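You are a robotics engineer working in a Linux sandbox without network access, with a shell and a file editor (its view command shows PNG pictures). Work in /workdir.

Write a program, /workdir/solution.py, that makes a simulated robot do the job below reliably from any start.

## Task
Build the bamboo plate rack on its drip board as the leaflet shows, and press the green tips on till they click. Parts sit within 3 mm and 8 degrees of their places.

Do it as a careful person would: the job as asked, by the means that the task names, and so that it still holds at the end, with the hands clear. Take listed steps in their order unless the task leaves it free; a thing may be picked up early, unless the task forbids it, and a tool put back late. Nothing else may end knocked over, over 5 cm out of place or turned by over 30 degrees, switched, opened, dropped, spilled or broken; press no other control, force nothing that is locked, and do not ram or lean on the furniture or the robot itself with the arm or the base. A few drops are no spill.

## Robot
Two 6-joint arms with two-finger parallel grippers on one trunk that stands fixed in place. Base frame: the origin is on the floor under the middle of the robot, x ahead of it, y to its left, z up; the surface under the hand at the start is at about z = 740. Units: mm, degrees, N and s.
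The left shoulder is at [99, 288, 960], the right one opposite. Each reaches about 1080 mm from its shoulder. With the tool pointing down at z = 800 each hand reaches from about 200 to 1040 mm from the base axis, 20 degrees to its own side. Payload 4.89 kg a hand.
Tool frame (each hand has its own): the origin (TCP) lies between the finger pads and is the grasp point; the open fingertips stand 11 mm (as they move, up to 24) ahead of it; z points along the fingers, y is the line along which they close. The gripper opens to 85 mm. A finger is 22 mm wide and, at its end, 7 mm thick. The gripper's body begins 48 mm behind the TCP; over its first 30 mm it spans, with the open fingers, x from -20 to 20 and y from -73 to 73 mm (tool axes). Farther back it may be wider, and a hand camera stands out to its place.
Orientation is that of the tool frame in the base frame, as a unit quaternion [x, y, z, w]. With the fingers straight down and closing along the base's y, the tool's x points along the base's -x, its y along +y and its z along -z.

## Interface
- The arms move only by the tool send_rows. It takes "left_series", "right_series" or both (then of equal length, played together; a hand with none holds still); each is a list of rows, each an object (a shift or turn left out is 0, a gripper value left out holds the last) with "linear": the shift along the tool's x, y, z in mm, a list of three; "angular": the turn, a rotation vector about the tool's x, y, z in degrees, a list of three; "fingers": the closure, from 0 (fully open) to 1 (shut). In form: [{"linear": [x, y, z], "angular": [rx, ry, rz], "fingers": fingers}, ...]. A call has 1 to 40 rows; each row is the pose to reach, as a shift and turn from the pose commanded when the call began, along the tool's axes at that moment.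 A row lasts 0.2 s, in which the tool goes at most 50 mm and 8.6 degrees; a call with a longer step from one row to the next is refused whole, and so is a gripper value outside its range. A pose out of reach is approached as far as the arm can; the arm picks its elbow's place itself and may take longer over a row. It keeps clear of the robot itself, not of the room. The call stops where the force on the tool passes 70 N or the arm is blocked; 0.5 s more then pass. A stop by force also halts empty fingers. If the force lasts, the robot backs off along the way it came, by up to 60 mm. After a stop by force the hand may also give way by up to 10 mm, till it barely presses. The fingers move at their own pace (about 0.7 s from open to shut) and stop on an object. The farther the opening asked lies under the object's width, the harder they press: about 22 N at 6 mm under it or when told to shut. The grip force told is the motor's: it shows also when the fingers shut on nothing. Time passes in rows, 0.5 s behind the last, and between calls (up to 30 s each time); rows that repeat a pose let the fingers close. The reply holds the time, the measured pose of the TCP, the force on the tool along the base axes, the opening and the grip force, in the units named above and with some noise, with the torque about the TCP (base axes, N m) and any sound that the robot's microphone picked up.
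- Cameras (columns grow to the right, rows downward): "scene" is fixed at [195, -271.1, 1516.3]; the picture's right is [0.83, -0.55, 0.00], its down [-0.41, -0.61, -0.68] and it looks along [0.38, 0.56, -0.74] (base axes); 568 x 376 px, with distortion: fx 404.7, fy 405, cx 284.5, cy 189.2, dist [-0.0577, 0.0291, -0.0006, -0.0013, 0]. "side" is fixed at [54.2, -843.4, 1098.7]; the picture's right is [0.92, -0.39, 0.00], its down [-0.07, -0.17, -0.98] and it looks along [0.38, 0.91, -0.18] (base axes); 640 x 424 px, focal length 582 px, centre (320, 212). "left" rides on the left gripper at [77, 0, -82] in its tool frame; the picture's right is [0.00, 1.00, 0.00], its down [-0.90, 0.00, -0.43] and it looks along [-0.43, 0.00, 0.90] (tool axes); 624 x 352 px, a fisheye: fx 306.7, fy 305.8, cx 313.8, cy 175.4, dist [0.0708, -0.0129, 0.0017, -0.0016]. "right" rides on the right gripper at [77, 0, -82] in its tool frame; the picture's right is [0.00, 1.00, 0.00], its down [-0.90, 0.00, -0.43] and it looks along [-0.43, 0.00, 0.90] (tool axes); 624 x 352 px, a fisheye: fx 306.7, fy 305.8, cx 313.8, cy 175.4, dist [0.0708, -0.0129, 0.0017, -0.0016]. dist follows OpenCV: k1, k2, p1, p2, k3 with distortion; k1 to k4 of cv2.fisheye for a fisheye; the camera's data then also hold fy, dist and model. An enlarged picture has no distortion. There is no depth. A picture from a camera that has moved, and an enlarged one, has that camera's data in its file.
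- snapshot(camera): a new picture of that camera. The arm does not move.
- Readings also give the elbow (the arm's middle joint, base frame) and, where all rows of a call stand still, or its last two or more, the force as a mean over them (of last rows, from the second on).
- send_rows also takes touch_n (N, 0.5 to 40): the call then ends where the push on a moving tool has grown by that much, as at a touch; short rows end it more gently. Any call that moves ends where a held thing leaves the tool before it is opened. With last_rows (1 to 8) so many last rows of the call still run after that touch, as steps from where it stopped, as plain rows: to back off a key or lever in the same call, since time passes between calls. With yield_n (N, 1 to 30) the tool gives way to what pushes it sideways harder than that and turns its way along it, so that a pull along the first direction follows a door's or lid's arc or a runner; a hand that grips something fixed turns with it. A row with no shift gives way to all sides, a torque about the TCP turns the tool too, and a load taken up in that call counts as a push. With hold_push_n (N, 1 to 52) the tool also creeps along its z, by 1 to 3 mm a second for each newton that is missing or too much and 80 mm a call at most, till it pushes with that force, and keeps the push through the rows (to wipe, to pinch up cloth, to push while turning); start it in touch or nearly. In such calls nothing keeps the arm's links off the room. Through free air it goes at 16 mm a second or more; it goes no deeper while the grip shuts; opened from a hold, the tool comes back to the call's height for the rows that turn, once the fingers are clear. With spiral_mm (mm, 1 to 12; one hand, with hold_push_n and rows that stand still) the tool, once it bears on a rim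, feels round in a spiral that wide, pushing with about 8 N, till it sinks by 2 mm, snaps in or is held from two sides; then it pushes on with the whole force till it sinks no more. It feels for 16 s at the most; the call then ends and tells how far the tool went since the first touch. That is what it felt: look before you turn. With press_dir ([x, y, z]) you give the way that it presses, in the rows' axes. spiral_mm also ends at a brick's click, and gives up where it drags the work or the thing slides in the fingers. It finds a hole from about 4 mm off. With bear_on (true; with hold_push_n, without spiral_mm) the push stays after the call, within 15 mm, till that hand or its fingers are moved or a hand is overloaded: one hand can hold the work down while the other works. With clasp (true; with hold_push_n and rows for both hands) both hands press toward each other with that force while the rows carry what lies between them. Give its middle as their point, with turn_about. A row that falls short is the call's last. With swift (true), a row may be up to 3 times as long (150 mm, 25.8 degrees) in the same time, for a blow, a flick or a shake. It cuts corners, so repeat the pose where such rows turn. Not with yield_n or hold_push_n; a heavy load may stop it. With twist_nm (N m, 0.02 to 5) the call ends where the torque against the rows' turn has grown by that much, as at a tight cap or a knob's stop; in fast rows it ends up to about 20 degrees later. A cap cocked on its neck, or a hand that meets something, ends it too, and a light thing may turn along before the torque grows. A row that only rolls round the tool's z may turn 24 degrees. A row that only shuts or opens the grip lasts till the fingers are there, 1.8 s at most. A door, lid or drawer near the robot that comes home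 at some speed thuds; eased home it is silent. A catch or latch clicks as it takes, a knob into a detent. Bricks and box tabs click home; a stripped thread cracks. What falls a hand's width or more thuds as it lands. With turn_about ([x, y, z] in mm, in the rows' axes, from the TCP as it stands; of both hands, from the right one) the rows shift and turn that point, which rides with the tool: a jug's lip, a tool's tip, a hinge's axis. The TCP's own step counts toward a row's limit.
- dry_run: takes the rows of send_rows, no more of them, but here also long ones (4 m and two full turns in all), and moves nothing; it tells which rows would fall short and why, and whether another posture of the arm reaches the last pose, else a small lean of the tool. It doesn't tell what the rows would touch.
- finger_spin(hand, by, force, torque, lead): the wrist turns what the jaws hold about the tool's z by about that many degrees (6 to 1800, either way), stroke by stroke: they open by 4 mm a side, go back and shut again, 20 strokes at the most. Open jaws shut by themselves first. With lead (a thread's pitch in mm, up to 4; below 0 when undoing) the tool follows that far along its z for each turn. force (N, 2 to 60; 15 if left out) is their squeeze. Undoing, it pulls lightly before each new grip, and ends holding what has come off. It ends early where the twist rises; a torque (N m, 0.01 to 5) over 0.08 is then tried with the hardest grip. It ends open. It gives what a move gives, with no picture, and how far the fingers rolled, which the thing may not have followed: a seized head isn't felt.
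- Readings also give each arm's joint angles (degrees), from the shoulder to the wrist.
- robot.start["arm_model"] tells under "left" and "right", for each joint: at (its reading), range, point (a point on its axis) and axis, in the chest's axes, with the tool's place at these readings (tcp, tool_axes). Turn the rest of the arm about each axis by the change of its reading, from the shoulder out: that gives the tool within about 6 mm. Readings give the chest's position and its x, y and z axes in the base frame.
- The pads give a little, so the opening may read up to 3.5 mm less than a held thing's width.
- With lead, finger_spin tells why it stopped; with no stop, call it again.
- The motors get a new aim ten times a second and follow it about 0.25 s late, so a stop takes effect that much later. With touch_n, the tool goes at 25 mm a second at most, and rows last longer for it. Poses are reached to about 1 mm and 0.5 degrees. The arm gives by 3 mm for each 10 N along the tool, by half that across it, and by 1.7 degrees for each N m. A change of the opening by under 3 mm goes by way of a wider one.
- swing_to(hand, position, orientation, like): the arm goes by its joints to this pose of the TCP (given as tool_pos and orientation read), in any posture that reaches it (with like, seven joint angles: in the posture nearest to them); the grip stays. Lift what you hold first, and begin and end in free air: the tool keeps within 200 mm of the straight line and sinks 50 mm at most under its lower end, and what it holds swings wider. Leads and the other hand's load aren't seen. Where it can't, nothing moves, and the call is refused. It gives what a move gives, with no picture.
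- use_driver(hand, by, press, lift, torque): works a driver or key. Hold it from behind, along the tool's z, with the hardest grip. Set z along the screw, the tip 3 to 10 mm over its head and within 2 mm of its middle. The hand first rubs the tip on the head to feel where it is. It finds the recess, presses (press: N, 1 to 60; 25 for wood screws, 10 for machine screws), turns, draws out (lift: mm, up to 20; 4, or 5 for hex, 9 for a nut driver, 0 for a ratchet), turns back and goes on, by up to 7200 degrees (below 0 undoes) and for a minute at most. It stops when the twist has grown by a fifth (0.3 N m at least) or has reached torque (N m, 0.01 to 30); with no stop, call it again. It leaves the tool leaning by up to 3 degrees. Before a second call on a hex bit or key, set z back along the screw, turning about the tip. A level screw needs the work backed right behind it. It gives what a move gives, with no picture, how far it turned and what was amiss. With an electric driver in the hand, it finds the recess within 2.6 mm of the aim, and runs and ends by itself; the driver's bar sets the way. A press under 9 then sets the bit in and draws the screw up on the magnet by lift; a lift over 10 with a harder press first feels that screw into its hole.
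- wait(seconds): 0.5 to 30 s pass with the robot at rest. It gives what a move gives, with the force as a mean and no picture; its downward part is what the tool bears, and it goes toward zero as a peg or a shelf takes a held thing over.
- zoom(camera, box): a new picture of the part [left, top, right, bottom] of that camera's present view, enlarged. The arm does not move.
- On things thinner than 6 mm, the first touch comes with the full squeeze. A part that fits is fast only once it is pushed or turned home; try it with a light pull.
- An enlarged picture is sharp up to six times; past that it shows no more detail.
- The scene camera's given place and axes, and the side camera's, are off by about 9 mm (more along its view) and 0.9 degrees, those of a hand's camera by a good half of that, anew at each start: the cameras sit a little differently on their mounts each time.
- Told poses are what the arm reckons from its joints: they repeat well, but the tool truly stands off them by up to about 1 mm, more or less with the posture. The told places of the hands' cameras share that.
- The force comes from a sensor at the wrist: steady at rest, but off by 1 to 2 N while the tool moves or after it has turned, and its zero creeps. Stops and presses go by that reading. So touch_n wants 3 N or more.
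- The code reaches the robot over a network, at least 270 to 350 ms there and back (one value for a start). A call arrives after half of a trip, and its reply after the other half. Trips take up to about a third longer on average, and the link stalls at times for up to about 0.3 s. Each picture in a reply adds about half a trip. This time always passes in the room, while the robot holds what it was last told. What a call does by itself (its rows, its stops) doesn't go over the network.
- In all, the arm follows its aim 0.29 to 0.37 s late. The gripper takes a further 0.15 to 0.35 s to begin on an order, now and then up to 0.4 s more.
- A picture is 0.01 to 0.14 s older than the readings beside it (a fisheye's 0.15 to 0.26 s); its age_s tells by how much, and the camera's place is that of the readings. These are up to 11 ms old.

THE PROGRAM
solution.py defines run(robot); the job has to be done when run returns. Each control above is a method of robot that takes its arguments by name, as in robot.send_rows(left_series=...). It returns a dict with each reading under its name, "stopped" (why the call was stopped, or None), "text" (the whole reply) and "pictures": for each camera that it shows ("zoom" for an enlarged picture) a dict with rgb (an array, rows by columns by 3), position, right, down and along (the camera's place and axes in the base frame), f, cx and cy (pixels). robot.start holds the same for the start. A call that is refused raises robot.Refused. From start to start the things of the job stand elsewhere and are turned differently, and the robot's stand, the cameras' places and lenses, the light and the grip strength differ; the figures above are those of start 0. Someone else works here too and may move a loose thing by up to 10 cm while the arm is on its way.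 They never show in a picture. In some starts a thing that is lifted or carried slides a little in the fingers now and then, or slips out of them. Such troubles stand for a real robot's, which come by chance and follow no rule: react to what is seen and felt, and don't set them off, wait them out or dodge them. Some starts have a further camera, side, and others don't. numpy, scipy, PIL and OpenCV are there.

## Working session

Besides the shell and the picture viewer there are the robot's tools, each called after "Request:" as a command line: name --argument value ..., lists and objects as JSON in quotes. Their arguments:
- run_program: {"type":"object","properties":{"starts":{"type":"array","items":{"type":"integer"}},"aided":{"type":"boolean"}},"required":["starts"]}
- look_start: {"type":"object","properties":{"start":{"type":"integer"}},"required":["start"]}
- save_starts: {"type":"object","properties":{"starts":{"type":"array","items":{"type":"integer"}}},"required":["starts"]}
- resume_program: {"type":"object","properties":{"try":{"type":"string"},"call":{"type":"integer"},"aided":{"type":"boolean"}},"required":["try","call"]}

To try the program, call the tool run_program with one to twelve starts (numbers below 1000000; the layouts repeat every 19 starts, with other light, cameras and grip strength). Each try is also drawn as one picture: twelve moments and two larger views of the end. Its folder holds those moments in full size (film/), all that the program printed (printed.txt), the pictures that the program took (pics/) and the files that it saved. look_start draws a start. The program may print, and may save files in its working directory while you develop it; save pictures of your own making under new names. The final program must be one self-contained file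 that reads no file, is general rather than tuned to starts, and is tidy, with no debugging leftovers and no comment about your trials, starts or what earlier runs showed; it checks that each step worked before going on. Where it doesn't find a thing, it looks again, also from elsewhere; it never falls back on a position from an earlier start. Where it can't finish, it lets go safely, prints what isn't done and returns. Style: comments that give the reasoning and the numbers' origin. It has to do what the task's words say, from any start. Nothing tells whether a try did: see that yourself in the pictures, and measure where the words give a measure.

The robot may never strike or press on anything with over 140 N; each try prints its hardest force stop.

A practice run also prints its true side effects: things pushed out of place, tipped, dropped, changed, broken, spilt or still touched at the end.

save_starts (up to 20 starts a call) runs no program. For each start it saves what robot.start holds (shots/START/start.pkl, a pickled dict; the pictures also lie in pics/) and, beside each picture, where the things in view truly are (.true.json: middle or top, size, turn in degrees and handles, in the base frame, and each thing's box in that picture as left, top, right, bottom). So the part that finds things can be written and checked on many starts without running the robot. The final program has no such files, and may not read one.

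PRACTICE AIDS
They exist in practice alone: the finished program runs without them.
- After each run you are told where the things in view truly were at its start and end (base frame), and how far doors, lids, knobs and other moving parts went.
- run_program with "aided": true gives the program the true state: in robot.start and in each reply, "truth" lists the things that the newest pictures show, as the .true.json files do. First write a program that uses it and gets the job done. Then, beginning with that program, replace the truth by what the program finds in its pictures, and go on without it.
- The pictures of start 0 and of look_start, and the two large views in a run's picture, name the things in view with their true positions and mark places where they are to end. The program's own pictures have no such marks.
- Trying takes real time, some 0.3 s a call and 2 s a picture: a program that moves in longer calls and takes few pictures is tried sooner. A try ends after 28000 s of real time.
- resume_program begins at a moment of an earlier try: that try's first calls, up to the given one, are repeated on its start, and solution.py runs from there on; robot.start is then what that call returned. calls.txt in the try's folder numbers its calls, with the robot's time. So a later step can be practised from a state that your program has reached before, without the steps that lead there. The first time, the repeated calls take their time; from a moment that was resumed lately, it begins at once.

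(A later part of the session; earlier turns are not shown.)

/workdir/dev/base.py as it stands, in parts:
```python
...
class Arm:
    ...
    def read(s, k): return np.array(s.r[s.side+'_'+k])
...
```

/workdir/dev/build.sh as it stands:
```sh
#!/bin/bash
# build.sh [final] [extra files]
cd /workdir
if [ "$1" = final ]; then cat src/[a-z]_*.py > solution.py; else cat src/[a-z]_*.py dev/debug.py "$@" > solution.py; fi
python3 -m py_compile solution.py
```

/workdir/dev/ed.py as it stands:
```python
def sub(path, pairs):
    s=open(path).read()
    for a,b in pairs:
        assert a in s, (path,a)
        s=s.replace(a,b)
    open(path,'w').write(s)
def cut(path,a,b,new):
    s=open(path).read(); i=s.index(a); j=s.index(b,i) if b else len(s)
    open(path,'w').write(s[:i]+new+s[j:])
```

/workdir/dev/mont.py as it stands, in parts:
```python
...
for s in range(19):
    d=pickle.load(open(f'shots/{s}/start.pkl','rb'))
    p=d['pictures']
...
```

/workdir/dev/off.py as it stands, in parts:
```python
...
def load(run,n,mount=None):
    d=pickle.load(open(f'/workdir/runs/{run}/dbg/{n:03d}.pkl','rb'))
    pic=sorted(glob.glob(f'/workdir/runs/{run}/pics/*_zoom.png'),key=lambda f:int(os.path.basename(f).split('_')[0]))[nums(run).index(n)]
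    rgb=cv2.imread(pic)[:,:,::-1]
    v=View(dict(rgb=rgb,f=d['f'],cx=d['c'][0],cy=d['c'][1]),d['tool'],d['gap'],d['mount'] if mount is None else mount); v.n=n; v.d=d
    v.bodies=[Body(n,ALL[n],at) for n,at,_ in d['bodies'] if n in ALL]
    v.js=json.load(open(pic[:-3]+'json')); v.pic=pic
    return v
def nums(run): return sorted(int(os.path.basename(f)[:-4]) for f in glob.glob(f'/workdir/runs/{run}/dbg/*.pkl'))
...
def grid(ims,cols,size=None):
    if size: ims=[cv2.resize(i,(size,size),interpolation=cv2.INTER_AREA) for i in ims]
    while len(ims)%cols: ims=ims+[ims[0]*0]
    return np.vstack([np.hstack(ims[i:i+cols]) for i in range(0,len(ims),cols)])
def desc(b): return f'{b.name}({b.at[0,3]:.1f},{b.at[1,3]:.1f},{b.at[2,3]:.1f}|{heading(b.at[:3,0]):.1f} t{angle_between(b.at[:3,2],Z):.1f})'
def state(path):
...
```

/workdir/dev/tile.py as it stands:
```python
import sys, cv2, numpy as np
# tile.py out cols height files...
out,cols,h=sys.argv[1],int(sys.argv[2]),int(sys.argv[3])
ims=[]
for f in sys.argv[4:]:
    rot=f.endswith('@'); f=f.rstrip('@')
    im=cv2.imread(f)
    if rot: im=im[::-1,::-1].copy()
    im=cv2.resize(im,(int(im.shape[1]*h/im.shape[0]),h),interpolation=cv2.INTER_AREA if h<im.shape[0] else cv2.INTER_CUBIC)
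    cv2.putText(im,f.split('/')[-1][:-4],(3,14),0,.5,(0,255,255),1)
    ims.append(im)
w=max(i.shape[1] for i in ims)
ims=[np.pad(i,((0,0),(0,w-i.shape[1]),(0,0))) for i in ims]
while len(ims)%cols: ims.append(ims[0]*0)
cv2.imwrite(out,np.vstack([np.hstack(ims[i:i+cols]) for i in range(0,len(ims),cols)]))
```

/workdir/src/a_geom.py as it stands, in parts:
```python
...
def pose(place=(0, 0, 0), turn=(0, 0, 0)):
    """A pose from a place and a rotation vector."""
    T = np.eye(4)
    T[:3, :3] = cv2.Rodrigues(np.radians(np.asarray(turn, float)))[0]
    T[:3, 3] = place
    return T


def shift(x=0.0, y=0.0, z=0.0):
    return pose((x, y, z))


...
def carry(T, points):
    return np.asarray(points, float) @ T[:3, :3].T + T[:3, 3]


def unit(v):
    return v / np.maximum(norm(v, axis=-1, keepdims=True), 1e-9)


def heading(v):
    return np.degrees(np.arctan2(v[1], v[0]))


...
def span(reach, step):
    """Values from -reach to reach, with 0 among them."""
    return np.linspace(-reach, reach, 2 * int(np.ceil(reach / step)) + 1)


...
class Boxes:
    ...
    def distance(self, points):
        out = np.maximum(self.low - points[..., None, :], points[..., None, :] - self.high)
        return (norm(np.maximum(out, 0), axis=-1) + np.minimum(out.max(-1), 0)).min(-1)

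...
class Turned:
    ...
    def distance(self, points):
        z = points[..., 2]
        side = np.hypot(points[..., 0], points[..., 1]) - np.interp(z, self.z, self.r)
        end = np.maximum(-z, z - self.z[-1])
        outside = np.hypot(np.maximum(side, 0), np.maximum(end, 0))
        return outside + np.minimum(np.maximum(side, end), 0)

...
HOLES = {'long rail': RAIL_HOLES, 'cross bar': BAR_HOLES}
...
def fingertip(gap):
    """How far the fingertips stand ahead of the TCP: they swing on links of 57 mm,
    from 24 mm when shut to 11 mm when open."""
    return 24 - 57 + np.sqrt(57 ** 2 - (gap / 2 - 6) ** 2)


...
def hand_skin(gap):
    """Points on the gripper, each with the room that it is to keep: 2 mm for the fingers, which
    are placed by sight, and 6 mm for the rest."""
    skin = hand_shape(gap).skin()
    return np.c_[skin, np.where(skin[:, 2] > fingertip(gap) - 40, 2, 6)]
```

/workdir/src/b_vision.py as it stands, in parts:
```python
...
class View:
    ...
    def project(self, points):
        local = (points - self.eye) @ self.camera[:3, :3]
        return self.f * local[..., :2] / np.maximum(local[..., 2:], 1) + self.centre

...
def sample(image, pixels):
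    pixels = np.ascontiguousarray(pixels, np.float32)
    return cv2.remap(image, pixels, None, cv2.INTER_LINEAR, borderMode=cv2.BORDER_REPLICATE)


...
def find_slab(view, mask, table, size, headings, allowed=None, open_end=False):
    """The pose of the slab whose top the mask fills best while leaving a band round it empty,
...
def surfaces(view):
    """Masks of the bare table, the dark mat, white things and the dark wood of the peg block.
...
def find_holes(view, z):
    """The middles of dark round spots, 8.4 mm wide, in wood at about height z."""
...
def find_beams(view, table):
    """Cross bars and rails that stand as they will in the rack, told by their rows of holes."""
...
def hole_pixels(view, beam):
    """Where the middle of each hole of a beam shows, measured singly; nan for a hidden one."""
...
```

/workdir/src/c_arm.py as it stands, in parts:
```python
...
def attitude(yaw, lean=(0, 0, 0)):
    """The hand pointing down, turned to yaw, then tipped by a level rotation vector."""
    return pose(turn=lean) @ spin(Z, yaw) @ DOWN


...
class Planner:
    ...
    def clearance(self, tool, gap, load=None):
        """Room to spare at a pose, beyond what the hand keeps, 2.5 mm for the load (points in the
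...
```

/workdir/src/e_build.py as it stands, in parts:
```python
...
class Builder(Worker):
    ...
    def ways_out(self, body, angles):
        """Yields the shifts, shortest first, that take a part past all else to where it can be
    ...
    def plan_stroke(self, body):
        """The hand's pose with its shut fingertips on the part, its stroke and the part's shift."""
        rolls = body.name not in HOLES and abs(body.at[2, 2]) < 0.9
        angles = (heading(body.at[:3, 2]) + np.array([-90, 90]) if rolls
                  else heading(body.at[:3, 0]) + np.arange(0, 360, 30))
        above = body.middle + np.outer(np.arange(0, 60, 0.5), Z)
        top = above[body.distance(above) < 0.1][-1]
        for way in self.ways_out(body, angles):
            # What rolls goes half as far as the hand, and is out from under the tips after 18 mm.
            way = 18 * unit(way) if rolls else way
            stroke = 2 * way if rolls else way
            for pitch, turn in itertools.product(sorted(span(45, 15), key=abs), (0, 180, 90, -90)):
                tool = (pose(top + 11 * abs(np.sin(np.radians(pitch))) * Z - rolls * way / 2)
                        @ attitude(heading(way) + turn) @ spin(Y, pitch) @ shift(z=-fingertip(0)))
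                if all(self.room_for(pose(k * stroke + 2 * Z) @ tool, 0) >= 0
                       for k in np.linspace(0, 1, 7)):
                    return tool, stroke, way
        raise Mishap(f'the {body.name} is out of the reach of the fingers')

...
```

View /tmp/a.png

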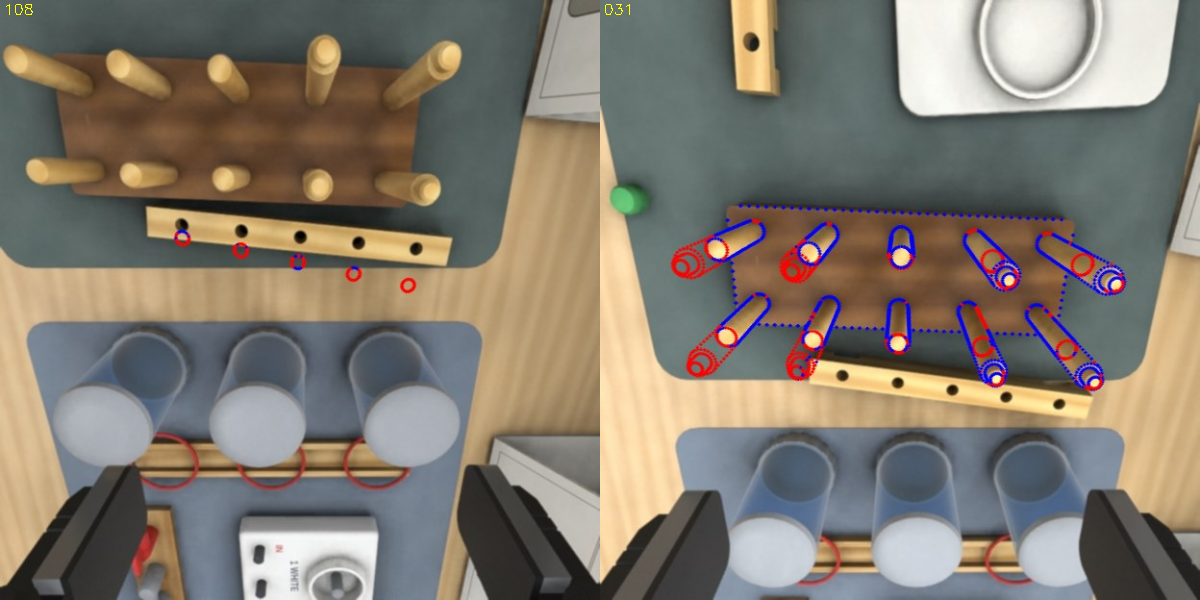

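```bash
cd /workdir && cat > dev/t10.py <<'EOF'
exec(open('dev/off.py').read())
B=state('runs/016_start134/dbg/state_03_97.st')
b=[b for b in B.loose if b.name=='long rail'][0]
B.bodies.remove(b)
way=np.array([-124.71,17.97,0]); top=b.middle+11*Z
for turn in (90,-90):
    tool=pose(top)@attitude(heading(way)+turn)@shift(z=-fingertip(0))
    print(turn,[round(B.planner.clearance(pose(k*way+2*Z)@tool,0),1) for k in np.linspace(0,1,7)])
    for k in (0,.5,1):
        P=carry(pose(k*way+2*Z)@tool,hand_skin(0)[:,:3]); o=min(B.bodies,key=lambda o:o.distance(P).min()); print(o.name,hand_skin(0)[o.distance(P).argmin()])
EOF
python3 dev/t10.py
```

```text
90 [np.float64(-7.5), np.float64(-7.1), np.float64(13.2), np.float64(16.1), np.float64(11.5), np.float64(11.7), np.float64(11.5)]
tall peg [ 99.    -4.33 -80.     6.  ]
short peg [ 20.   -23.5  -37.21   6.  ]
short peg [ 20.    -7.83 -37.21   6.  ]
-90 [np.float64(-7.4), np.float64(-7.1), np.float64(12.9), np.float64(16.1), np.float64(11.5), np.float64(11.7), np.float64(11.5)]
tall peg [-55.   0. -80.   6.]
short peg [-20.    23.5  -37.21   6.  ]
short peg [-20.     7.83 -37.21   6.  ]
```

```bash
cd /workdir && python3 - <<'EOF'
import sys; sys.path.insert(0,'dev')
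from ed import *
sub('src/e_build.py',[('''        above = body.middle + np.outer(np.arange(0, 60, 0.5), Z)
        top = above[body.distance(above) < 0.1][-1]
        for way in self.ways_out(body, angles):
''','''        for way in self.ways_out(body, angles):
            # Drawn lengthwise, a beam is touched ahead of its middle, so that it trails straight.
            along = body.at[:3, 0] @ unit(way) if body.name in HOLES else 0
            lead = 0.45 * body.shape.bounds[1][0] * unit(way) * (abs(along) > 0.95)
            above = body.middle + lead + np.outer(np.arange(-30, 60, 0.5), Z)
            top = above[body.distance(above) < 0.1][-1]
''')])
EOF
python3 dev/t9.py
```

```text
long rail(710.9,-67.4,740.4|171.8 t0.0) ['tip(509.1,54.5,740.4|-0.0 t0.0)', 'tip(420.9,239.3,740.4|0.0 t0.0)', 'tip(550.6,266.4,740.4|0.0 t0.0)', 'tip(465.8,149.7,740.4|-0.0 t0.0)']
2.187690258026123 [667.23 -61.1  786.06] (np.float64(-98.20723790764227), array([-0.,  0.,  0.])) [-124.71   17.99    0.  ]
1.201192855834961 [56.78  0.   28.74] (18, 38, 51.5, False) (np.float64(-8.207237907642279), array([ -2.86, -19.8 ,   0.  ])) [[ -0.94  -0.34   0.   569.45]
 [  0.34  -0.94   0.   150.86]
 [  0.     0.     1.   740.38]
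 [  0.     0.     0.     1.  ]]
[True, False, True, True, np.False_] leaflet(864.3,234.3,742.4|-3.9 t60.0)
```

```bash
cd /workdir && dev/build.sh
```

```text
(no output)
```

Request:
run_program --starts '[134,135,136,137,139,140,141,143]' --aided true

```text
start 134: the program ran to its end; ended at 917 s after 428 calls; force stops 0; side effects: none; picture: runs/017_start134/film.png
truly, at the start (base frame, mm): drip board middle [743.0, 241.0, 750.0], turned -87.0 degrees; cross bar middle [759.0, 463.0, 750.0], turned 105.0 degrees; long rail middle [711.0, -67.0, 751.0], turned 172.0 degrees; cross bar middle [406.0, 407.0, 750.0], turned 171.0 degrees; long rail middle [602.0, 209.0, 751.0], turned -93.0 degrees; short peg middle [587.0, 38.0, 790.0], turned -92.0 degrees; short peg middle [586.0, -6.0, 790.0], turned -92.0 degrees; short peg middle [631.0, 36.0, 790.0], turned -92.0 degrees; short peg middle [630.0, -8.0, 790.0], turned -92.0 degrees; short peg middle [675.0, 35.0, 790.0], turned -92.0 degrees; short peg middle [674.0, -9.0, 790.0], turned -92.0 degrees; tall peg middle [719.0, 33.0, 808.0], turned -92.0 degrees; tall peg middle [718.0, -11.0, 808.0], turned -92.0 degrees; tall peg middle [763.0, 31.0, 808.0], turned -92.0 degrees; tall peg middle [762.0, -12.0, 808.0], turned -92.0 degrees; spoon pot middle [517.0, 341.0, 783.0], turned 177.0 degrees
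truly, at the end (base frame, mm): drip board middle [743.0, 241.0, 750.0], turned -87.0 degrees; cross bar middle [745.0, 201.0, 761.0], turned -178.0 degrees; long rail middle [700.0, 275.0, 762.0], turned 93.0 degrees; cross bar middle [738.0, 353.0, 761.0], turned -178.0 degrees; long rail middle [784.0, 278.0, 762.0], turned -87.0 degrees; short peg middle [782.0, 316.0, 799.0], turned -87.0 degrees; short peg middle [784.0, 278.0, 799.0], turned -88.0 degrees; short peg middle [786.0, 241.0, 799.0], turned -87.0 degrees; short peg middle [698.0, 313.0, 799.0], turned -87.0 degrees; short peg middle [700.0, 275.0, 799.0], turned -102.0 degrees; short peg middle [702.0, 237.0, 799.0], turned -132.0 degrees; tall peg middle [780.0, 354.0, 817.0], turned -87.0 degrees; tall peg middle [787.0, 202.0, 817.0], turned -87.0 degrees; tall peg middle [696.0, 351.0, 817.0], turned -87.0 degrees; tall peg middle [704.0, 199.0, 817.0], turned -88.0 degrees; spoon pot middle [749.0, 140.0, 793.0], turned 150.0 degrees
the long rail had to be drawn into the open first
The rack is built.
 real 1880s cpu 155s

start 135: the program ran to its end; ended at 469 s after 245 calls; force stops 0; side effects: none; picture: runs/017_start135/film.png
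truly, at the start (base frame, mm): drip board middle [698.0, 232.0, 750.0], turned -90.0 degrees; cross bar middle [430.0, 476.0, 750.0], turned 15.0 degrees; long rail middle [575.0, 230.0, 751.0], turned -80.0 degrees; cross bar middle [729.0, 438.0, 750.0], turned 150.0 degrees; long rail middle [814.0, 150.0, 751.0], turned -86.0 degrees; short peg middle [592.0, 47.0, 790.0], turned -94.0 degrees; short peg middle [589.0, 3.0, 790.0], turned -94.0 degrees; short peg middle [636.0, 44.0, 790.0], turned -94.0 degrees; short peg middle [633.0, 0.0, 790.0], turned -94.0 degrees; short peg middle [680.0, 41.0, 790.0], turned -94.0 degrees; short peg middle [677.0, -3.0, 790.0], turned -94.0 degrees; tall peg middle [724.0, 38.0, 808.0], turned -94.0 degrees; tall peg middle [721.0, -6.0, 808.0], turned -94.0 degrees; tall peg middle [768.0, 35.0, 808.0], turned -94.0 degrees; tall peg middle [765.0, -9.0, 808.0], turned -94.0 degrees; spoon pot middle [607.0, 442.0, 783.0], turned 63.0 degrees
truly, at the end (base frame, mm): drip board middle [698.0, 232.0, 750.0], turned -90.0 degrees; cross bar middle [430.0, 476.0, 750.0], turned 15.0 degrees; long rail middle [575.0, 230.0, 751.0], turned -80.0 degrees; cross bar middle [729.0, 438.0, 750.0], turned 150.0 degrees; long rail middle [814.0, 150.0, 751.0], turned -86.0 degrees; short peg middle [592.0, 47.0, 790.0], turned -94.0 degrees; short peg middle [589.0, 3.0, 790.0], turned -94.0 degrees; short peg middle [636.0, 44.0, 790.0], turned -94.0 degrees; short peg middle [633.0, 0.0, 790.0], turned -94.0 degrees; short peg middle [680.0, 41.0, 790.0], turned -94.0 degrees; short peg middle [677.0, -3.0, 790.0], turned -94.0 degrees; tall peg middle [724.0, 38.0, 808.0], turned -94.0 degrees; tall peg middle [721.0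, -6.0, 808.0], turned -94.0 degrees; tall peg middle [768.0, 35.0, 808.0], turned -94.0 degrees; tall peg middle [765.0, -9.0, 808.0], turned -94.0 degrees; spoon pot middle [607.0, 442.0, 783.0], turned 63.0 degrees
Stopped: the work place was not recognised
 real 842s cpu 24s

start 136: the program ran to its end; ended at 870 s after 400 calls; force stops 0; side effects: none; picture: runs/017_start136/film.png
truly, at the start (base frame, mm): drip board middle [660.0, 252.0, 750.0], turned -93.0 degrees; cross bar middle [733.0, 476.0, 750.0], turned 160.0 degrees; long rail middle [388.0, 183.0, 751.0], turned 142.0 degrees; cross bar middle [779.0, 309.0, 750.0], turned 85.0 degrees; long rail middle [537.0, 239.0, 751.0], turned -84.0 degrees; short peg middle [554.0, 77.0, 790.0], turned -90.0 degrees; short peg middle [554.0, 33.0, 790.0], turned -90.0 degrees; short peg middle [598.0, 78.0, 790.0], turned -90.0 degrees; short peg middle [598.0, 34.0, 790.0], turned -90.0 degrees; short peg middle [641.0, 78.0, 790.0], turned -90.0 degrees; short peg middle [642.0, 34.0, 790.0], turned -90.0 degrees; tall peg middle [685.0, 78.0, 808.0], turned -90.0 degrees; tall peg middle [686.0, 34.0, 808.0], turned -90.0 degrees; tall peg middle [729.0, 78.0, 808.0], turned -90.0 degrees; tall peg middle [730.0, 34.0, 808.0], turned -90.0 degrees; spoon pot middle [486.0, 405.0, 783.0], turned 105.0 degrees
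truly, at the end (base frame, mm): drip board middle [660.0, 252.0, 750.0], turned -93.0 degrees; cross bar middle [657.0, 211.0, 761.0], turned 176.0 degrees; long rail middle [704.0, 285.0, 762.0], turned 86.0 degrees; cross bar middle [667.0, 363.0, 761.0], turned 177.0 degrees; long rail middle [620.0, 290.0, 762.0], turned -94.0 degrees; short peg middle [706.0, 322.0, 799.0], turned -68.0 degrees; short peg middle [704.0, 285.0, 799.0], turned -94.0 degrees; short peg middle [701.0, 247.0, 799.0], turned -93.0 degrees; short peg middle [623.0, 328.0, 799.0], turned -93.0 degrees; short peg middle [620.0, 290.0, 799.0], turned -108.0 degrees; short peg middle [618.0, 252.0, 799.0], turned -49.0 degrees; tall peg middle [709.0, 360.0, 817.0], turned -153.0 degrees; tall peg middle [699.0, 209.0, 817.0], turned -93.0 degrees; tall peg middle [625.0, 365.0, 817.0], turned -108.0 degrees; tall peg middle [616.0, 214.0, 817.0], turned -93.0 degrees; spoon pot middle [486.0, 405.0, 783.0], turned 105.0 degrees
e tip is out of the reach of the fingers
the tip is out of the reach of the fingers
the tip is out of the reach of the fingers
the tip is out of the reach of the fingers
the tip is out of the reach of the fingers
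the tip is out of the reach of the fingers
the tip is out of the reach of the fingers
the tip is out of the reach of the fingers
the tip is out of the reach of the fingers
Stopped: a tip could not be set in
 real 1789s cpu 202s

start 137: the program ran to its end; ended at 834 s after 401 calls; force stops 0; side effects: none; picture: runs/017_start137/film.png
truly, at the start (base frame, mm): drip board middle [777.0, 325.0, 750.0], turned -88.0 degrees; cross bar middle [804.0, 510.0, 750.0], turned -5.0 degrees; long rail middle [521.0, 332.0, 751.0], turned 22.0 degrees; cross bar middle [974.0, 576.0, 750.0], turned 177.0 degrees; long rail middle [543.0, 477.0, 751.0], turned -5.0 degrees; short peg middle [679.0, 154.0, 790.0], turned -90.0 degrees; short peg middle [679.0, 110.0, 790.0], turned -90.0 degrees; short peg middle [723.0, 155.0, 790.0], turned -90.0 degrees; short peg middle [723.0, 111.0, 790.0], turned -90.0 degrees; short peg middle [767.0, 155.0, 790.0], turned -90.0 degrees; short peg middle [767.0, 111.0, 790.0], turned -90.0 degrees; tall peg middle [811.0, 155.0, 808.0], turned -90.0 degrees; tall peg middle [811.0, 111.0, 808.0], turned -90.0 degrees; tall peg middle [855.0, 155.0, 808.0], turned -90.0 degrees; tall peg middle [855.0, 111.0, 808.0], turned -90.0 degrees; spoon pot middle [604.0, 568.0, 783.0], turned 128.0 degrees
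truly, at the end (base frame, mm): drip board middle [777.0, 325.0, 750.0], turned -88.0 degrees; cross bar middle [773.0, 437.0, 761.0], turned 2.0 degrees; long rail middle [734.0, 360.0, 762.0], turned 92.0 degrees; cross bar middle [778.0, 285.0, 761.0], turned -178.0 degrees; long rail middle [818.0, 363.0, 762.0], turned -88.0 degrees; short peg middle [816.0, 401.0, 799.0], turned -88.0 degrees; short peg middle [818.0, 363.0, 799.0], turned -88.0 degrees; short peg middle [819.0, 325.0, 799.0], turned -87.0 degrees; short peg middle [732.0, 398.0, 799.0], turned -88.0 degrees; short peg middle [733.0, 360.0, 799.0], turned -101.0 degrees; short peg middle [735.0, 322.0, 799.0], turned -132.0 degrees; tall peg middle [816.0, 439.0, 817.0], turned -88.0 degrees; tall peg middle [820.0, 287.0, 817.0], turned -87.0 degrees; tall peg middle [731.0, 436.0, 817.0], turned -88.0 degrees; tall peg middle [736.0, 284.0, 817.0], turned -87.0 degrees; spoon pot middle [780.0, 224.0, 793.0], turned 130.0 degrees
The rack is built.
 real 1627s cpu 127s

start 139: the program ran to its end; ended at 833 s after 414 calls; force stops 0; side effects: none; picture: runs/017_start139/film.png
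truly, at the start (base frame, mm): drip board middle [713.0, 264.0, 750.0], turned -89.0 degrees; cross bar middle [707.0, 437.0, 750.0], turned 7.0 degrees; long rail middle [559.0, 306.0, 751.0], turned -90.0 degrees; cross bar middle [915.0, 499.0, 750.0], turned 143.0 degrees; long rail middle [477.0, 372.0, 751.0], turned 101.0 degrees; short peg middle [638.0, 82.0, 790.0], turned -103.0 degrees; short peg middle [628.0, 39.0, 790.0], turned -103.0 degrees; short peg middle [680.0, 72.0, 790.0], turned -103.0 degrees; short peg middle [670.0, 29.0, 790.0], turned -103.0 degrees; short peg middle [723.0, 62.0, 790.0], turned -103.0 degrees; short peg middle [713.0, 19.0, 790.0], turned -103.0 degrees; tall peg middle [766.0, 52.0, 808.0], turned -103.0 degrees; tall peg middle [756.0, 9.0, 808.0], turned -103.0 degrees; tall peg middle [809.0, 42.0, 808.0], turned -103.0 degrees; tall peg middle [799.0, -1.0, 808.0], turned -103.0 degrees; spoon pot middle [618.0, 524.0, 783.0], turned 43.0 degrees
truly, at the end (base frame, mm): drip board middle [713.0, 264.0, 750.0], turned -89.0 degrees; cross bar middle [711.0, 376.0, 761.0], turned 1.0 degrees; long rail middle [755.0, 301.0, 762.0], turned -89.0 degrees; cross bar middle [714.0, 224.0, 761.0], turned -179.0 degrees; long rail middle [671.0, 299.0, 762.0], turned 91.0 degrees; short peg middle [754.0, 339.0, 799.0], turned -104.0 degrees; short peg middle [755.0, 301.0, 799.0], turned -104.0 degrees; short peg middle [756.0, 263.0, 799.0], turned -104.0 degrees; short peg middle [670.0, 337.0, 799.0], turned -103.0 degrees; short peg middle [671.0, 299.0, 799.0], turned -104.0 degrees; short peg middle [671.0, 262.0, 799.0], turned -134.0 degrees; tall peg middle [753.0, 377.0, 817.0], turned -104.0 degrees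; tall peg middle [756.0, 225.0, 817.0], turned -104.0 degrees; tall peg middle [669.0, 375.0, 817.0], turned -104.0 degrees; tall peg middle [672.0, 224.0, 817.0], turned -104.0 degrees; spoon pot middle [716.0, 163.0, 793.0], turned 43.0 degrees
The rack is built.
 real 1737s cpu 128s

start 140: the program ran to its end; ended at 1141 s after 540 calls; force stops 0; side effects: none; picture: runs/017_start140/film.png
truly, at the start (base frame, mm): drip board middle [747.0, 278.0, 750.0], turned -91.0 degrees; cross bar middle [632.0, 434.0, 750.0], turned -82.0 degrees; long rail middle [447.0, 357.0, 751.0], turned 125.0 degrees; cross bar middle [771.0, 472.0, 750.0], turned -10.0 degrees; long rail middle [515.0, 210.0, 751.0], turned -17.0 degrees; short peg middle [658.0, 79.0, 790.0], turned -85.0 degrees; short peg middle [661.0, 35.0, 790.0], turned -85.0 degrees; short peg middle [702.0, 83.0, 790.0], turned -85.0 degrees; short peg middle [705.0, 39.0, 790.0], turned -85.0 degrees; short peg middle [745.0, 87.0, 790.0], turned -85.0 degrees; short peg middle [749.0, 43.0, 790.0], turned -85.0 degrees; tall peg middle [789.0, 91.0, 808.0], turned -85.0 degrees; tall peg middle [793.0, 47.0, 808.0], turned -85.0 degrees; tall peg middle [833.0, 94.0, 808.0], turned -85.0 degrees; tall peg middle [837.0, 50.0, 808.0], turned -85.0 degrees; spoon pot middle [761.0, 577.0, 783.0], turned 4.0 degrees
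truly, at the end (base frame, mm): drip board middle [747.0, 278.0, 750.0], turned -91.0 degrees; cross bar middle [748.0, 390.0, 761.0], turned -1.0 degrees; long rail middle [705.0, 314.0, 762.0], turned 89.0 degrees; cross bar middle [746.0, 238.0, 761.0], turned -1.0 degrees; long rail middle [789.0, 314.0, 762.0], turned -91.0 degrees; short peg middle [790.0, 351.0, 799.0], turned -90.0 degrees; short peg middle [790.0, 314.0, 799.0], turned -91.0 degrees; short peg middle [789.0, 275.0, 799.0], turned -91.0 degrees; short peg middle [706.0, 352.0, 799.0], turned -91.0 degrees; short peg middle [706.0, 315.0, 799.0], turned -121.0 degrees; short peg middle [705.0, 276.0, 799.0], turned -46.0 degrees; tall peg middle [791.0, 389.0, 817.0], turned -82.0 degrees; tall peg middle [788.0, 237.0, 817.0], turned -91.0 degrees; tall peg middle [707.0, 391.0, 817.0], turned -91.0 degrees; tall peg middle [704.0, 238.0, 817.0], turned -91.0 degrees; spoon pot middle [746.0, 177.0, 793.0], turned 7.0 degrees
the spoon pot did not go home
the spoon pot did not go home
The rack is built.
 real 2141s cpu 143s

start 141: the program ran to its end; ended at 19 s after 11 calls; force stops 0; side effects: none; picture: runs/017_start141/film.png
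truly, at the start (base frame, mm): drip board middle [670.0, 280.0, 750.0], turned -90.0 degrees; cross bar middle [705.0, 487.0, 750.0], turned -173.0 degrees; long rail middle [421.0, 283.0, 751.0], turned -47.0 degrees; cross bar middle [448.0, 519.0, 750.0], turned 159.0 degrees; long rail middle [533.0, 340.0, 751.0], turned -98.0 degrees; short peg middle [602.0, 102.0, 790.0], turned -91.0 degrees; short peg middle [601.0, 58.0, 790.0], turned -91.0 degrees; short peg middle [646.0, 101.0, 790.0], turned -91.0 degrees; short peg middle [645.0, 57.0, 790.0], turned -91.0 degrees; short peg middle [690.0, 100.0, 790.0], turned -91.0 degrees; short peg middle [689.0, 56.0, 790.0], turned -91.0 degrees; tall peg middle [734.0, 99.0, 808.0], turned -91.0 degrees; tall peg middle [733.0, 55.0, 808.0], turned -91.0 degrees; tall peg middle [778.0, 98.0, 808.0], turned -91.0 degrees; tall peg middle [777.0, 54.0, 808.0], turned -91.0 degrees; spoon pot middle [450.0, 431.0, 783.0], turned 38.0 degrees
truly, at the end (base frame, mm): drip board middle [670.0, 280.0, 750.0], turned -90.0 degrees; cross bar middle [705.0, 487.0, 750.0], turned -173.0 degrees; long rail middle [421.0, 283.0, 751.0], turned -47.0 degrees; cross bar middle [448.0, 519.0, 750.0], turned 159.0 degrees; long rail middle [533.0, 340.0, 751.0], turned -98.0 degrees; short peg middle [602.0, 102.0, 790.0], turned -91.0 degrees; short peg middle [601.0, 58.0, 790.0], turned -91.0 degrees; short peg middle [646.0, 101.0, 790.0], turned -91.0 degrees; short peg middle [645.0, 57.0, 790.0], turned -91.0 degrees; short peg middle [690.0, 100.0, 790.0], turned -91.0 degrees; short peg middle [689.0, 56.0, 790.0], turned -91.0 degrees; tall peg middle [734.0, 99.0, 808.0], turned -91.0 degrees; tall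 peg middle [733.0, 55.0, 808.0], turned -91.0 degrees; tall peg middle [778.0, 98.0, 808.0], turned -91.0 degrees; tall peg middle [777.0, 54.0, 808.0], turned -91.0 degrees; spoon pot middle [450.0, 431.0, 783.0], turned 38.0 degrees
Stopped: the work place was not recognised
 real 43s cpu 1s

start 143: the program ran to its end; ended at 924 s after 433 calls; force stops 0; side effects: none; picture: runs/017_start143/film.png
truly, at the start (base frame, mm): drip board middle [754.0, 209.0, 750.0], turned -90.0 degrees; cross bar middle [649.0, 386.0, 750.0], turned -90.0 degrees; long rail middle [495.0, 153.0, 751.0], turned -105.0 degrees; cross bar middle [786.0, 459.0, 750.0], turned 172.0 degrees; long rail middle [557.0, 271.0, 751.0], turned -89.0 degrees; short peg middle [669.0, 17.0, 790.0], turned -101.0 degrees; short peg middle [660.0, -26.0, 790.0], turned -101.0 degrees; short peg middle [712.0, 9.0, 790.0], turned -101.0 degrees; short peg middle [703.0, -34.0, 790.0], turned -101.0 degrees; short peg middle [755.0, 0.0, 790.0], turned -101.0 degrees; short peg middle [747.0, -43.0, 790.0], turned -101.0 degrees; tall peg middle [798.0, -8.0, 808.0], turned -101.0 degrees; tall peg middle [790.0, -51.0, 808.0], turned -101.0 degrees; tall peg middle [841.0, -17.0, 808.0], turned -101.0 degrees; tall peg middle [833.0, -60.0, 808.0], turned -101.0 degrees; spoon pot middle [462.0, 316.0, 783.0], turned -79.0 degrees
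truly, at the end (base frame, mm): drip board middle [754.0, 209.0, 750.0], turned -90.0 degrees; cross bar middle [754.0, 169.0, 761.0], turned 1.0 degrees; long rail middle [711.0, 244.0, 762.0], turned -90.0 degrees; cross bar middle [753.0, 321.0, 761.0], turned -179.0 degrees; long rail middle [795.0, 245.0, 762.0], turned -90.0 degrees; short peg middle [795.0, 283.0, 799.0], turned -104.0 degrees; short peg middle [795.0, 245.0, 799.0], turned -104.0 degrees; short peg middle [795.0, 207.0, 799.0], turned -105.0 degrees; short peg middle [711.0, 282.0, 799.0], turned -105.0 degrees; short peg middle [711.0, 244.0, 799.0], turned -105.0 degrees; short peg middle [711.0, 206.0, 799.0], turned -75.0 degrees; tall peg middle [795.0, 321.0, 817.0], turned -105.0 degrees; tall peg middle [796.0, 169.0, 817.0], turned -104.0 degrees; tall peg middle [711.0, 320.0, 817.0], turned 48.0 degrees; tall peg middle [712.0, 168.0, 817.0], turned -105.0 degrees; spoon pot middle [755.0, 108.0, 793.0], turned -79.0 degrees
there is no clear way for the hand
there is no clear way for the hand
there is no clear way for the hand
the tall peg is not where it was
The rack is built.
 real 1821s cpu 141s
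```

```bash
cd /workdir; cut -c1-150 runs/017_start135/log.txt | head -12; cat runs/017_start141/log.txt | cut -c1-150; python3 dev/tile.py /tmp/a.png 3 500 $(ls runs/017_start141/pics/*zoom.png | head -1) $(ls runs/017_start135/pics/*zoom.png | head -3 | sed -n '1p;3p')
```

```text
  . fit v4 mat(673.5,239.6,740.0|-0.3 t0.0) x1 agree 0.51 moved [-1.6   4.64  0.  ] [ 0.    0.   -0.29]
  . fit v4 leaflet(879.7,228.7,742.0|-0.5 t60.0) x1 agree 1.00 moved [-1.84 -2.9  -0.  ] [-0.    0.   -0.16]
  . room True ('wall', np.float64(325.0))
  . calib False [ 0. -0.  0.] [0. 0. 0.] table 740.0
  . calib False [ 0. -0.  0.] [0. 0. 0.] table 740.0
  . calib False [ 0. -0.  0.] [0. 0. 0.] table 740.0
  . calib False [ 0. -0.  0.] [0. 0. 0.] table 740.0
  . fit v97 mat(675.0,228.9,740.0|-0.3 t0.0) x1 agree 0.53 moved [-3.85 -5.35  0.  ] [ 0.    0.   -0.32]
  . fit v97 leaflet(881.1,237.2,742.0|-0.4 t60.0) x1 agree 0.90 moved [-1.7   0.68  0.  ] [-0.   -0.   -0.12]
  . room True ('wall', np.float64(305.0))
  . calib False [ 0. -0.  0.] [0. 0. 0.] table 740.0
  . calib False [ 0. -0.  0.] [0. 0. 0.] table 740.0
  . room False False
  . room False False
  . room False False
Stopped: the work place was not recognised
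Not set in: 2 x cross bar, 2 x long rail, 6 x short peg, 4 x tall peg, 4 x tip, 1 x spoon pot
```

View /tmp/a.png

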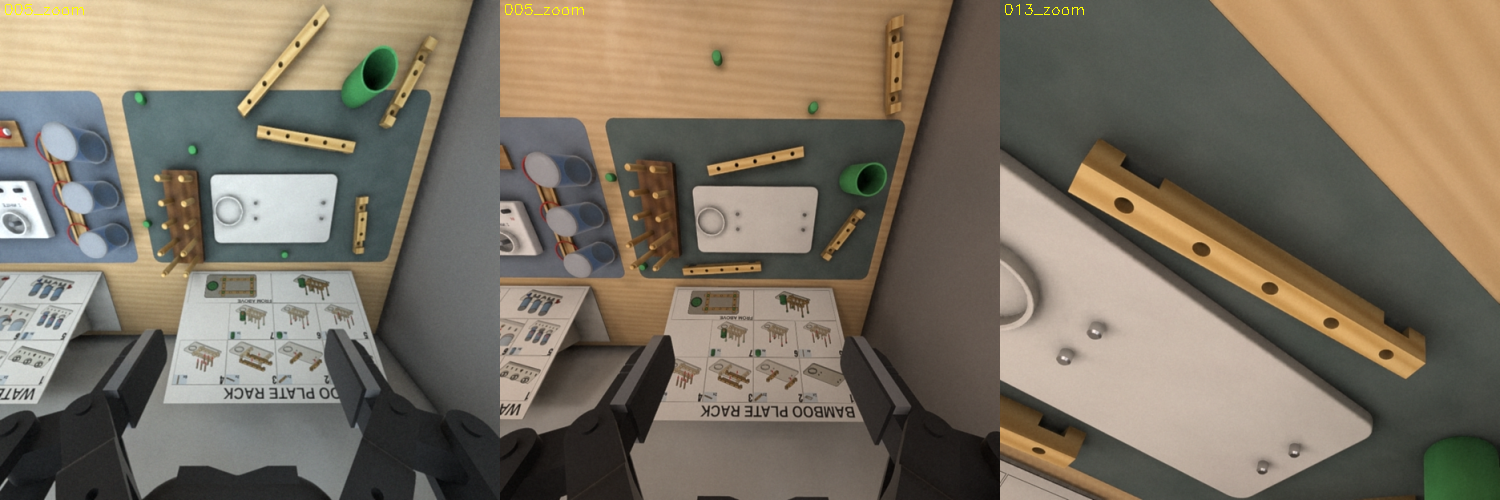

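```bash
cd /workdir && cat > dev/t10.py <<'EOF'
exec(open('dev/off.py').read())
ims=[]
for run in ('017_start141','017_start135'):
    v=load(run,4); M=surfaces(v)
    im=np.zeros((624,624,3),np.uint8)
    for k,c in (('table',(0,150,200)),('mat',(0,160,0)),('white',(255,255,255)),('block',(0,0,255))): im[M[k]]=c
    ims.append(im)
    print(find_slab(v,M['mat'],740,(348,598,0),span(12,1.5))[1])
cv2.imwrite('/tmp/a.png',grid(ims,2,450))
run='017_start135'
for n in nums(run)[:7]:
    v=load(run,n); H=find_holes(v,761); B=find_beams(v,740)
    print(n,len(H),[desc(b) for b in B], [np.isfinite(hole_pixels(v,b)[:,0]).sum() for b in B])
EOF
python3 dev/t10.py
```

```text
0.0414574034512043
0.4812905192375183
4 16 ['long rail(575.8,233.8,740.0|100.1 t0.0)', 'cross bar(429.0,485.6,740.0|-165.8 t0.0)'] [np.int64(5), np.int64(4)]
7 6 [] []
10 6 [] []
13 5 ['long rail(580.1,232.6,740.0|100.0 t0.0)'] [np.int64(5)]
16 5 ['long rail(582.0,231.7,740.0|100.1 t0.0)'] [np.int64(5)]
19 8 [] []
22 5 ['long rail(573.1,225.2,740.0|100.0 t0.0)'] [np.int64(5)]
```

View /tmp/a.png

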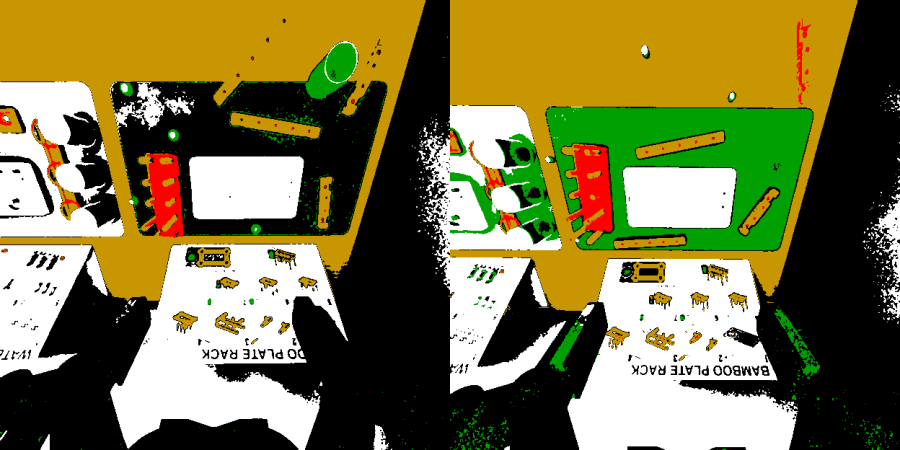

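Request:
save_starts --starts '[1000,1001,1002,1003,1004,1005,1006,1007,1008,1009,1010,1011,1012,1013,1014,1015,1016,1017,1018,1019]'

```text
shots/1000: start.pkl, pics/000_scene.true.json, pics/000_right.true.json, pics/000_left.true.json, pics/000_side.true.json
shots/1001: start.pkl, pics/000_scene.true.json, pics/000_right.true.json, pics/000_left.true.json, pics/000_side.true.json
shots/1002: start.pkl, pics/000_scene.true.json, pics/000_right.true.json, pics/000_left.true.json, pics/000_side.true.json
shots/1003: start.pkl, pics/000_scene.true.json, pics/000_right.true.json, pics/000_left.true.json, pics/000_side.true.json
shots/1004: start.pkl, pics/000_scene.true.json, pics/000_right.true.json, pics/000_left.true.json, pics/000_side.true.json
shots/1005: start.pkl, pics/000_scene.true.json, pics/000_right.true.json, pics/000_left.true.json, pics/000_side.true.json
shots/1006: start.pkl, pics/000_scene.true.json, pics/000_right.true.json, pics/000_left.true.json, pics/000_side.true.json
shots/1007: start.pkl, pics/000_scene.true.json, pics/000_right.true.json, pics/000_left.true.json, pics/000_side.true.json
shots/1008: start.pkl, pics/000_scene.true.json, pics/000_right.true.json, pics/000_left.true.json, pics/000_side.true.json
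shots/1009: start.pkl, pics/000_scene.true.json, pics/000_right.true.json, pics/000_left.true.json, pics/000_side.true.json
shots/1010: start.pkl, pics/000_scene.true.json, pics/000_right.true.json, pics/000_left.true.json, pics/000_side.true.json
shots/1011: start.pkl, pics/000_scene.true.json, pics/000_right.true.json, pics/000_left.true.json, pics/000_side.true.json
shots/1012: start.pkl, pics/000_scene.true.json, pics/000_right.true.json, pics/000_left.true.json, pics/000_side.true.json
shots/1013: start.pkl, pics/000_scene.true.json, pics/000_right.true.json, pics/000_left.true.json, pics/000_side.true.json
shots/1014: start.pkl, pics/000_scene.true.json, pics/000_right.true.json, pics/000_left.true.json, pics/000_side.true.json
shots/1015: start.pkl, pics/000_scene.true.json, pics/000_right.true.json, pics/000_left.true.json, pics/000_side.true.json
shots/1016: start.pkl, pics/000_scene.true.json, pics/000_right.true.json, pics/000_left.true.json, pics/000_side.true.json
shots/1017: start.pkl, pics/000_scene.true.json, pics/000_right.true.json, pics/000_left.true.json, pics/000_side.true.json
shots/1018: start.pkl, pics/000_scene.true.json, pics/000_right.true.json, pics/000_left.true.json, pics/000_side.true.json
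shots/1019: start.pkl, pics/000_scene.true.json, pics/000_right.true.json, pics/000_left.true.json, pics/000_side.true.json
```

```bash
cd /workdir; cat > dev/t11.py <<'EOF'
exec(open('dev/off.py').read())
# colour statistics: cast of both hand cameras at start (table/white/mat), and of all wide views of runs
rows=[]
def feats(c): r,g,b=np.log(np.asarray(c,float)+4); return np.array([g,r-b,g-(r+b)/2])
seen=set()
for run in sorted(os.path.basename(p) for p in glob.glob('runs/01[0-9]_*')):
    s=run.split('start')[1]
    if s in seen or not nums(run) or nums(run)[0]!=4: continue
    D=[pickle.load(open(f'runs/{run}/dbg/{n:03d}.pkl','rb')) for n in nums(run)[:14]]
    D=[d for d in D if any(b[0]=='block' for b in d['bodies'])]
    v=load(run,4); seen.add(s)
    if D: B={b[0]:b[1] for b in D[-1]['bodies'][::-1]}; mat=D[0]['mat']
    else:
        T=v.d['truth']; T=T['things'] if isinstance(T,dict) else T
        P=np.mean([t['centre'] for t in T if 'peg' in t['name']],0); bd=[t for t in T if 'board' in t['name']][0]
        B={'block':pose((*P[:2],740)),'board':pose((*bd['centre'][:2],740),90*Z)}; mat=pose({'141':(630,270,740),'135':(674,234,740),'9':(622,230,740),'115':(673,230,740)}[s])
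    def col(at,xs,ys,z): return feats(np.median(sample(v.rgb,v.project(carry(at,np.stack(np.meshgrid(xs,ys,[z]),-1)[:,:,0]))).reshape(-1,3),0))
    t=col(mat,np.arange(-330,-190,10),span(280,10),0)
    rows.append(np.r_[t,col(mat,span(170,10),span(290,10),0)-t,col(B['board'],span(130,10),span(70,10),10)-t,col(B['block'],span(100,5),span(33,3),24)-t]); print(s.rjust(4),rows[-1])
print(np.min(rows,0)); print(np.max(rows,0))
R=[]
for s in list(range(19))+list(range(1000,1020)):
    st=pickle.load(open(f'shots/{s}/start.pkl','rb'))
    for c in ('left','right'):
        L=np.log(cv2.blur(st['pictures'][c]['rgb'].astype(np.float32),(3,3))+4); w=L[...,0]-L[...,2]; g=L[...,1]-(L[...,0]+L[...,2])/2
        k=(w>np.percentile(w,92)-.08)&(L[...,1]>4.4); R.append([np.median(L[...,1][k]),np.median(w[k]),np.median(g[k])])
print(np.percentile(R,[0,5,50,95,100],axis=0))
EOF
python3 dev/t11.py
```

```text
  28 [ 5.    0.52  0.07 -0.56 -0.42  0.01  0.17 -0.37 -0.05 -0.79  0.3  -0.03]
  47 [ 4.99  0.46  0.07 -0.54 -0.44  0.01  0.19 -0.38 -0.05 -0.8   0.29 -0.03]
  16 [ 5.24  0.38  0.06 -0.58 -0.37  0.02  0.15 -0.37 -0.04 -0.81  0.28 -0.01]
 114 [ 5.23  0.46  0.06 -0.56 -0.43  0.01  0.16 -0.38 -0.05 -0.79  0.29 -0.02]
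 115 [ 5.31  0.4   0.05 -0.65 -0.43  0.    0.12 -0.37 -0.04 -0.81  0.28 -0.01]
 118 [ 5.19  0.37  0.06 -0.6  -0.43  0.02  0.12 -0.37 -0.04 -0.84  0.31 -0.01]
 120 [ 5.3   0.42  0.06 -0.63 -0.42  0.02  0.14 -0.36 -0.04 -0.82  0.29 -0.01]
 126 [ 5.16  0.38  0.05 -0.59 -0.41  0.02  0.15 -0.37 -0.04 -0.82  0.29 -0.02]
   9 [ 5.11  0.43  0.06 -0.55 -0.43  0.01  0.18 -0.36 -0.05 -0.75  0.28 -0.02]Traceback (most recent call last):
  File "/workdir/dev/t11.py", line 16, in <module>
    B={'block':pose((*P[:2],740)),'board':pose((*bd['centre'][:2],740),90*Z)}; mat=pose({'141':(630,270,740),'135':(674,234,740),'9':(622,230,740),'115':(673,230,740)}[s])
                                                                                        ~~~~~~~~~~~~~~~~~~~~~~~~~~~~~~~~~~~~~~~~~~~~~~~~~~~~~~~~~~~~~~~~~~~~~~~~~~~~~~~^^^
KeyError: '133'
```

```bash
cd /workdir && rm -rf runs/015_*; python3 dev/t11.py | tail -18
```

```text
   9 [ 5.11  0.43  0.06 -0.55 -0.43  0.01  0.18 -0.36 -0.05 -0.75  0.28 -0.02]
 133 [ 5.21  0.46  0.07 -0.57 -0.42  0.02  0.17 -0.36 -0.04 -0.75  0.29 -0.01]
 134 [ 5.27  0.4   0.05 -0.64 -0.42  0.01  0.12 -0.37 -0.04 -0.84  0.3  -0.02]
 140 [ 5.13  0.45  0.05 -0.58 -0.44  0.02  0.14 -0.37 -0.04 -0.82  0.33  0.  ]
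 145 [ 5.4   0.41  0.06 -0.61 -0.41  0.    0.13 -0.36 -0.05 -0.86  0.3  -0.04]
 135 [ 5.01  0.54  0.04 -0.67 -0.38  0.01  0.13 -0.37 -0.05 -0.85  0.3  -0.02]
 136 [ 5.22  0.34  0.05 -0.56 -0.39  0.02  0.17 -0.36 -0.04 -0.8   0.29 -0.02]
 137 [ 5.29  0.39  0.06 -0.59 -0.42  0.02  0.12 -0.38 -0.05 -0.79  0.3  -0.01]
 139 [ 5.21  0.4   0.04 -0.64 -0.43  0.02  0.14 -0.37 -0.04 -0.85  0.31 -0.02]
 141 [ 5.24  0.36  0.06 -0.58 -0.43  0.02  0.16 -0.39 -0.04 -0.85  0.28 -0.02]
 143 [ 5.25  0.41  0.05 -0.57 -0.44  0.    0.2  -0.38 -0.05 -0.73  0.28 -0.02]
[ 4.99  0.34  0.04 -0.67 -0.44  0.    0.12 -0.39 -0.05 -0.86  0.28 -0.04]
[ 5.4   0.54  0.07 -0.54 -0.37  0.02  0.2  -0.36 -0.04 -0.73  0.33  0.  ]
[[4.7  0.37 0.05]
 [4.73 0.42 0.05]
 [4.97 0.52 0.07]
 [5.22 0.71 0.1 ]
 [5.27 0.78 0.11]]
```

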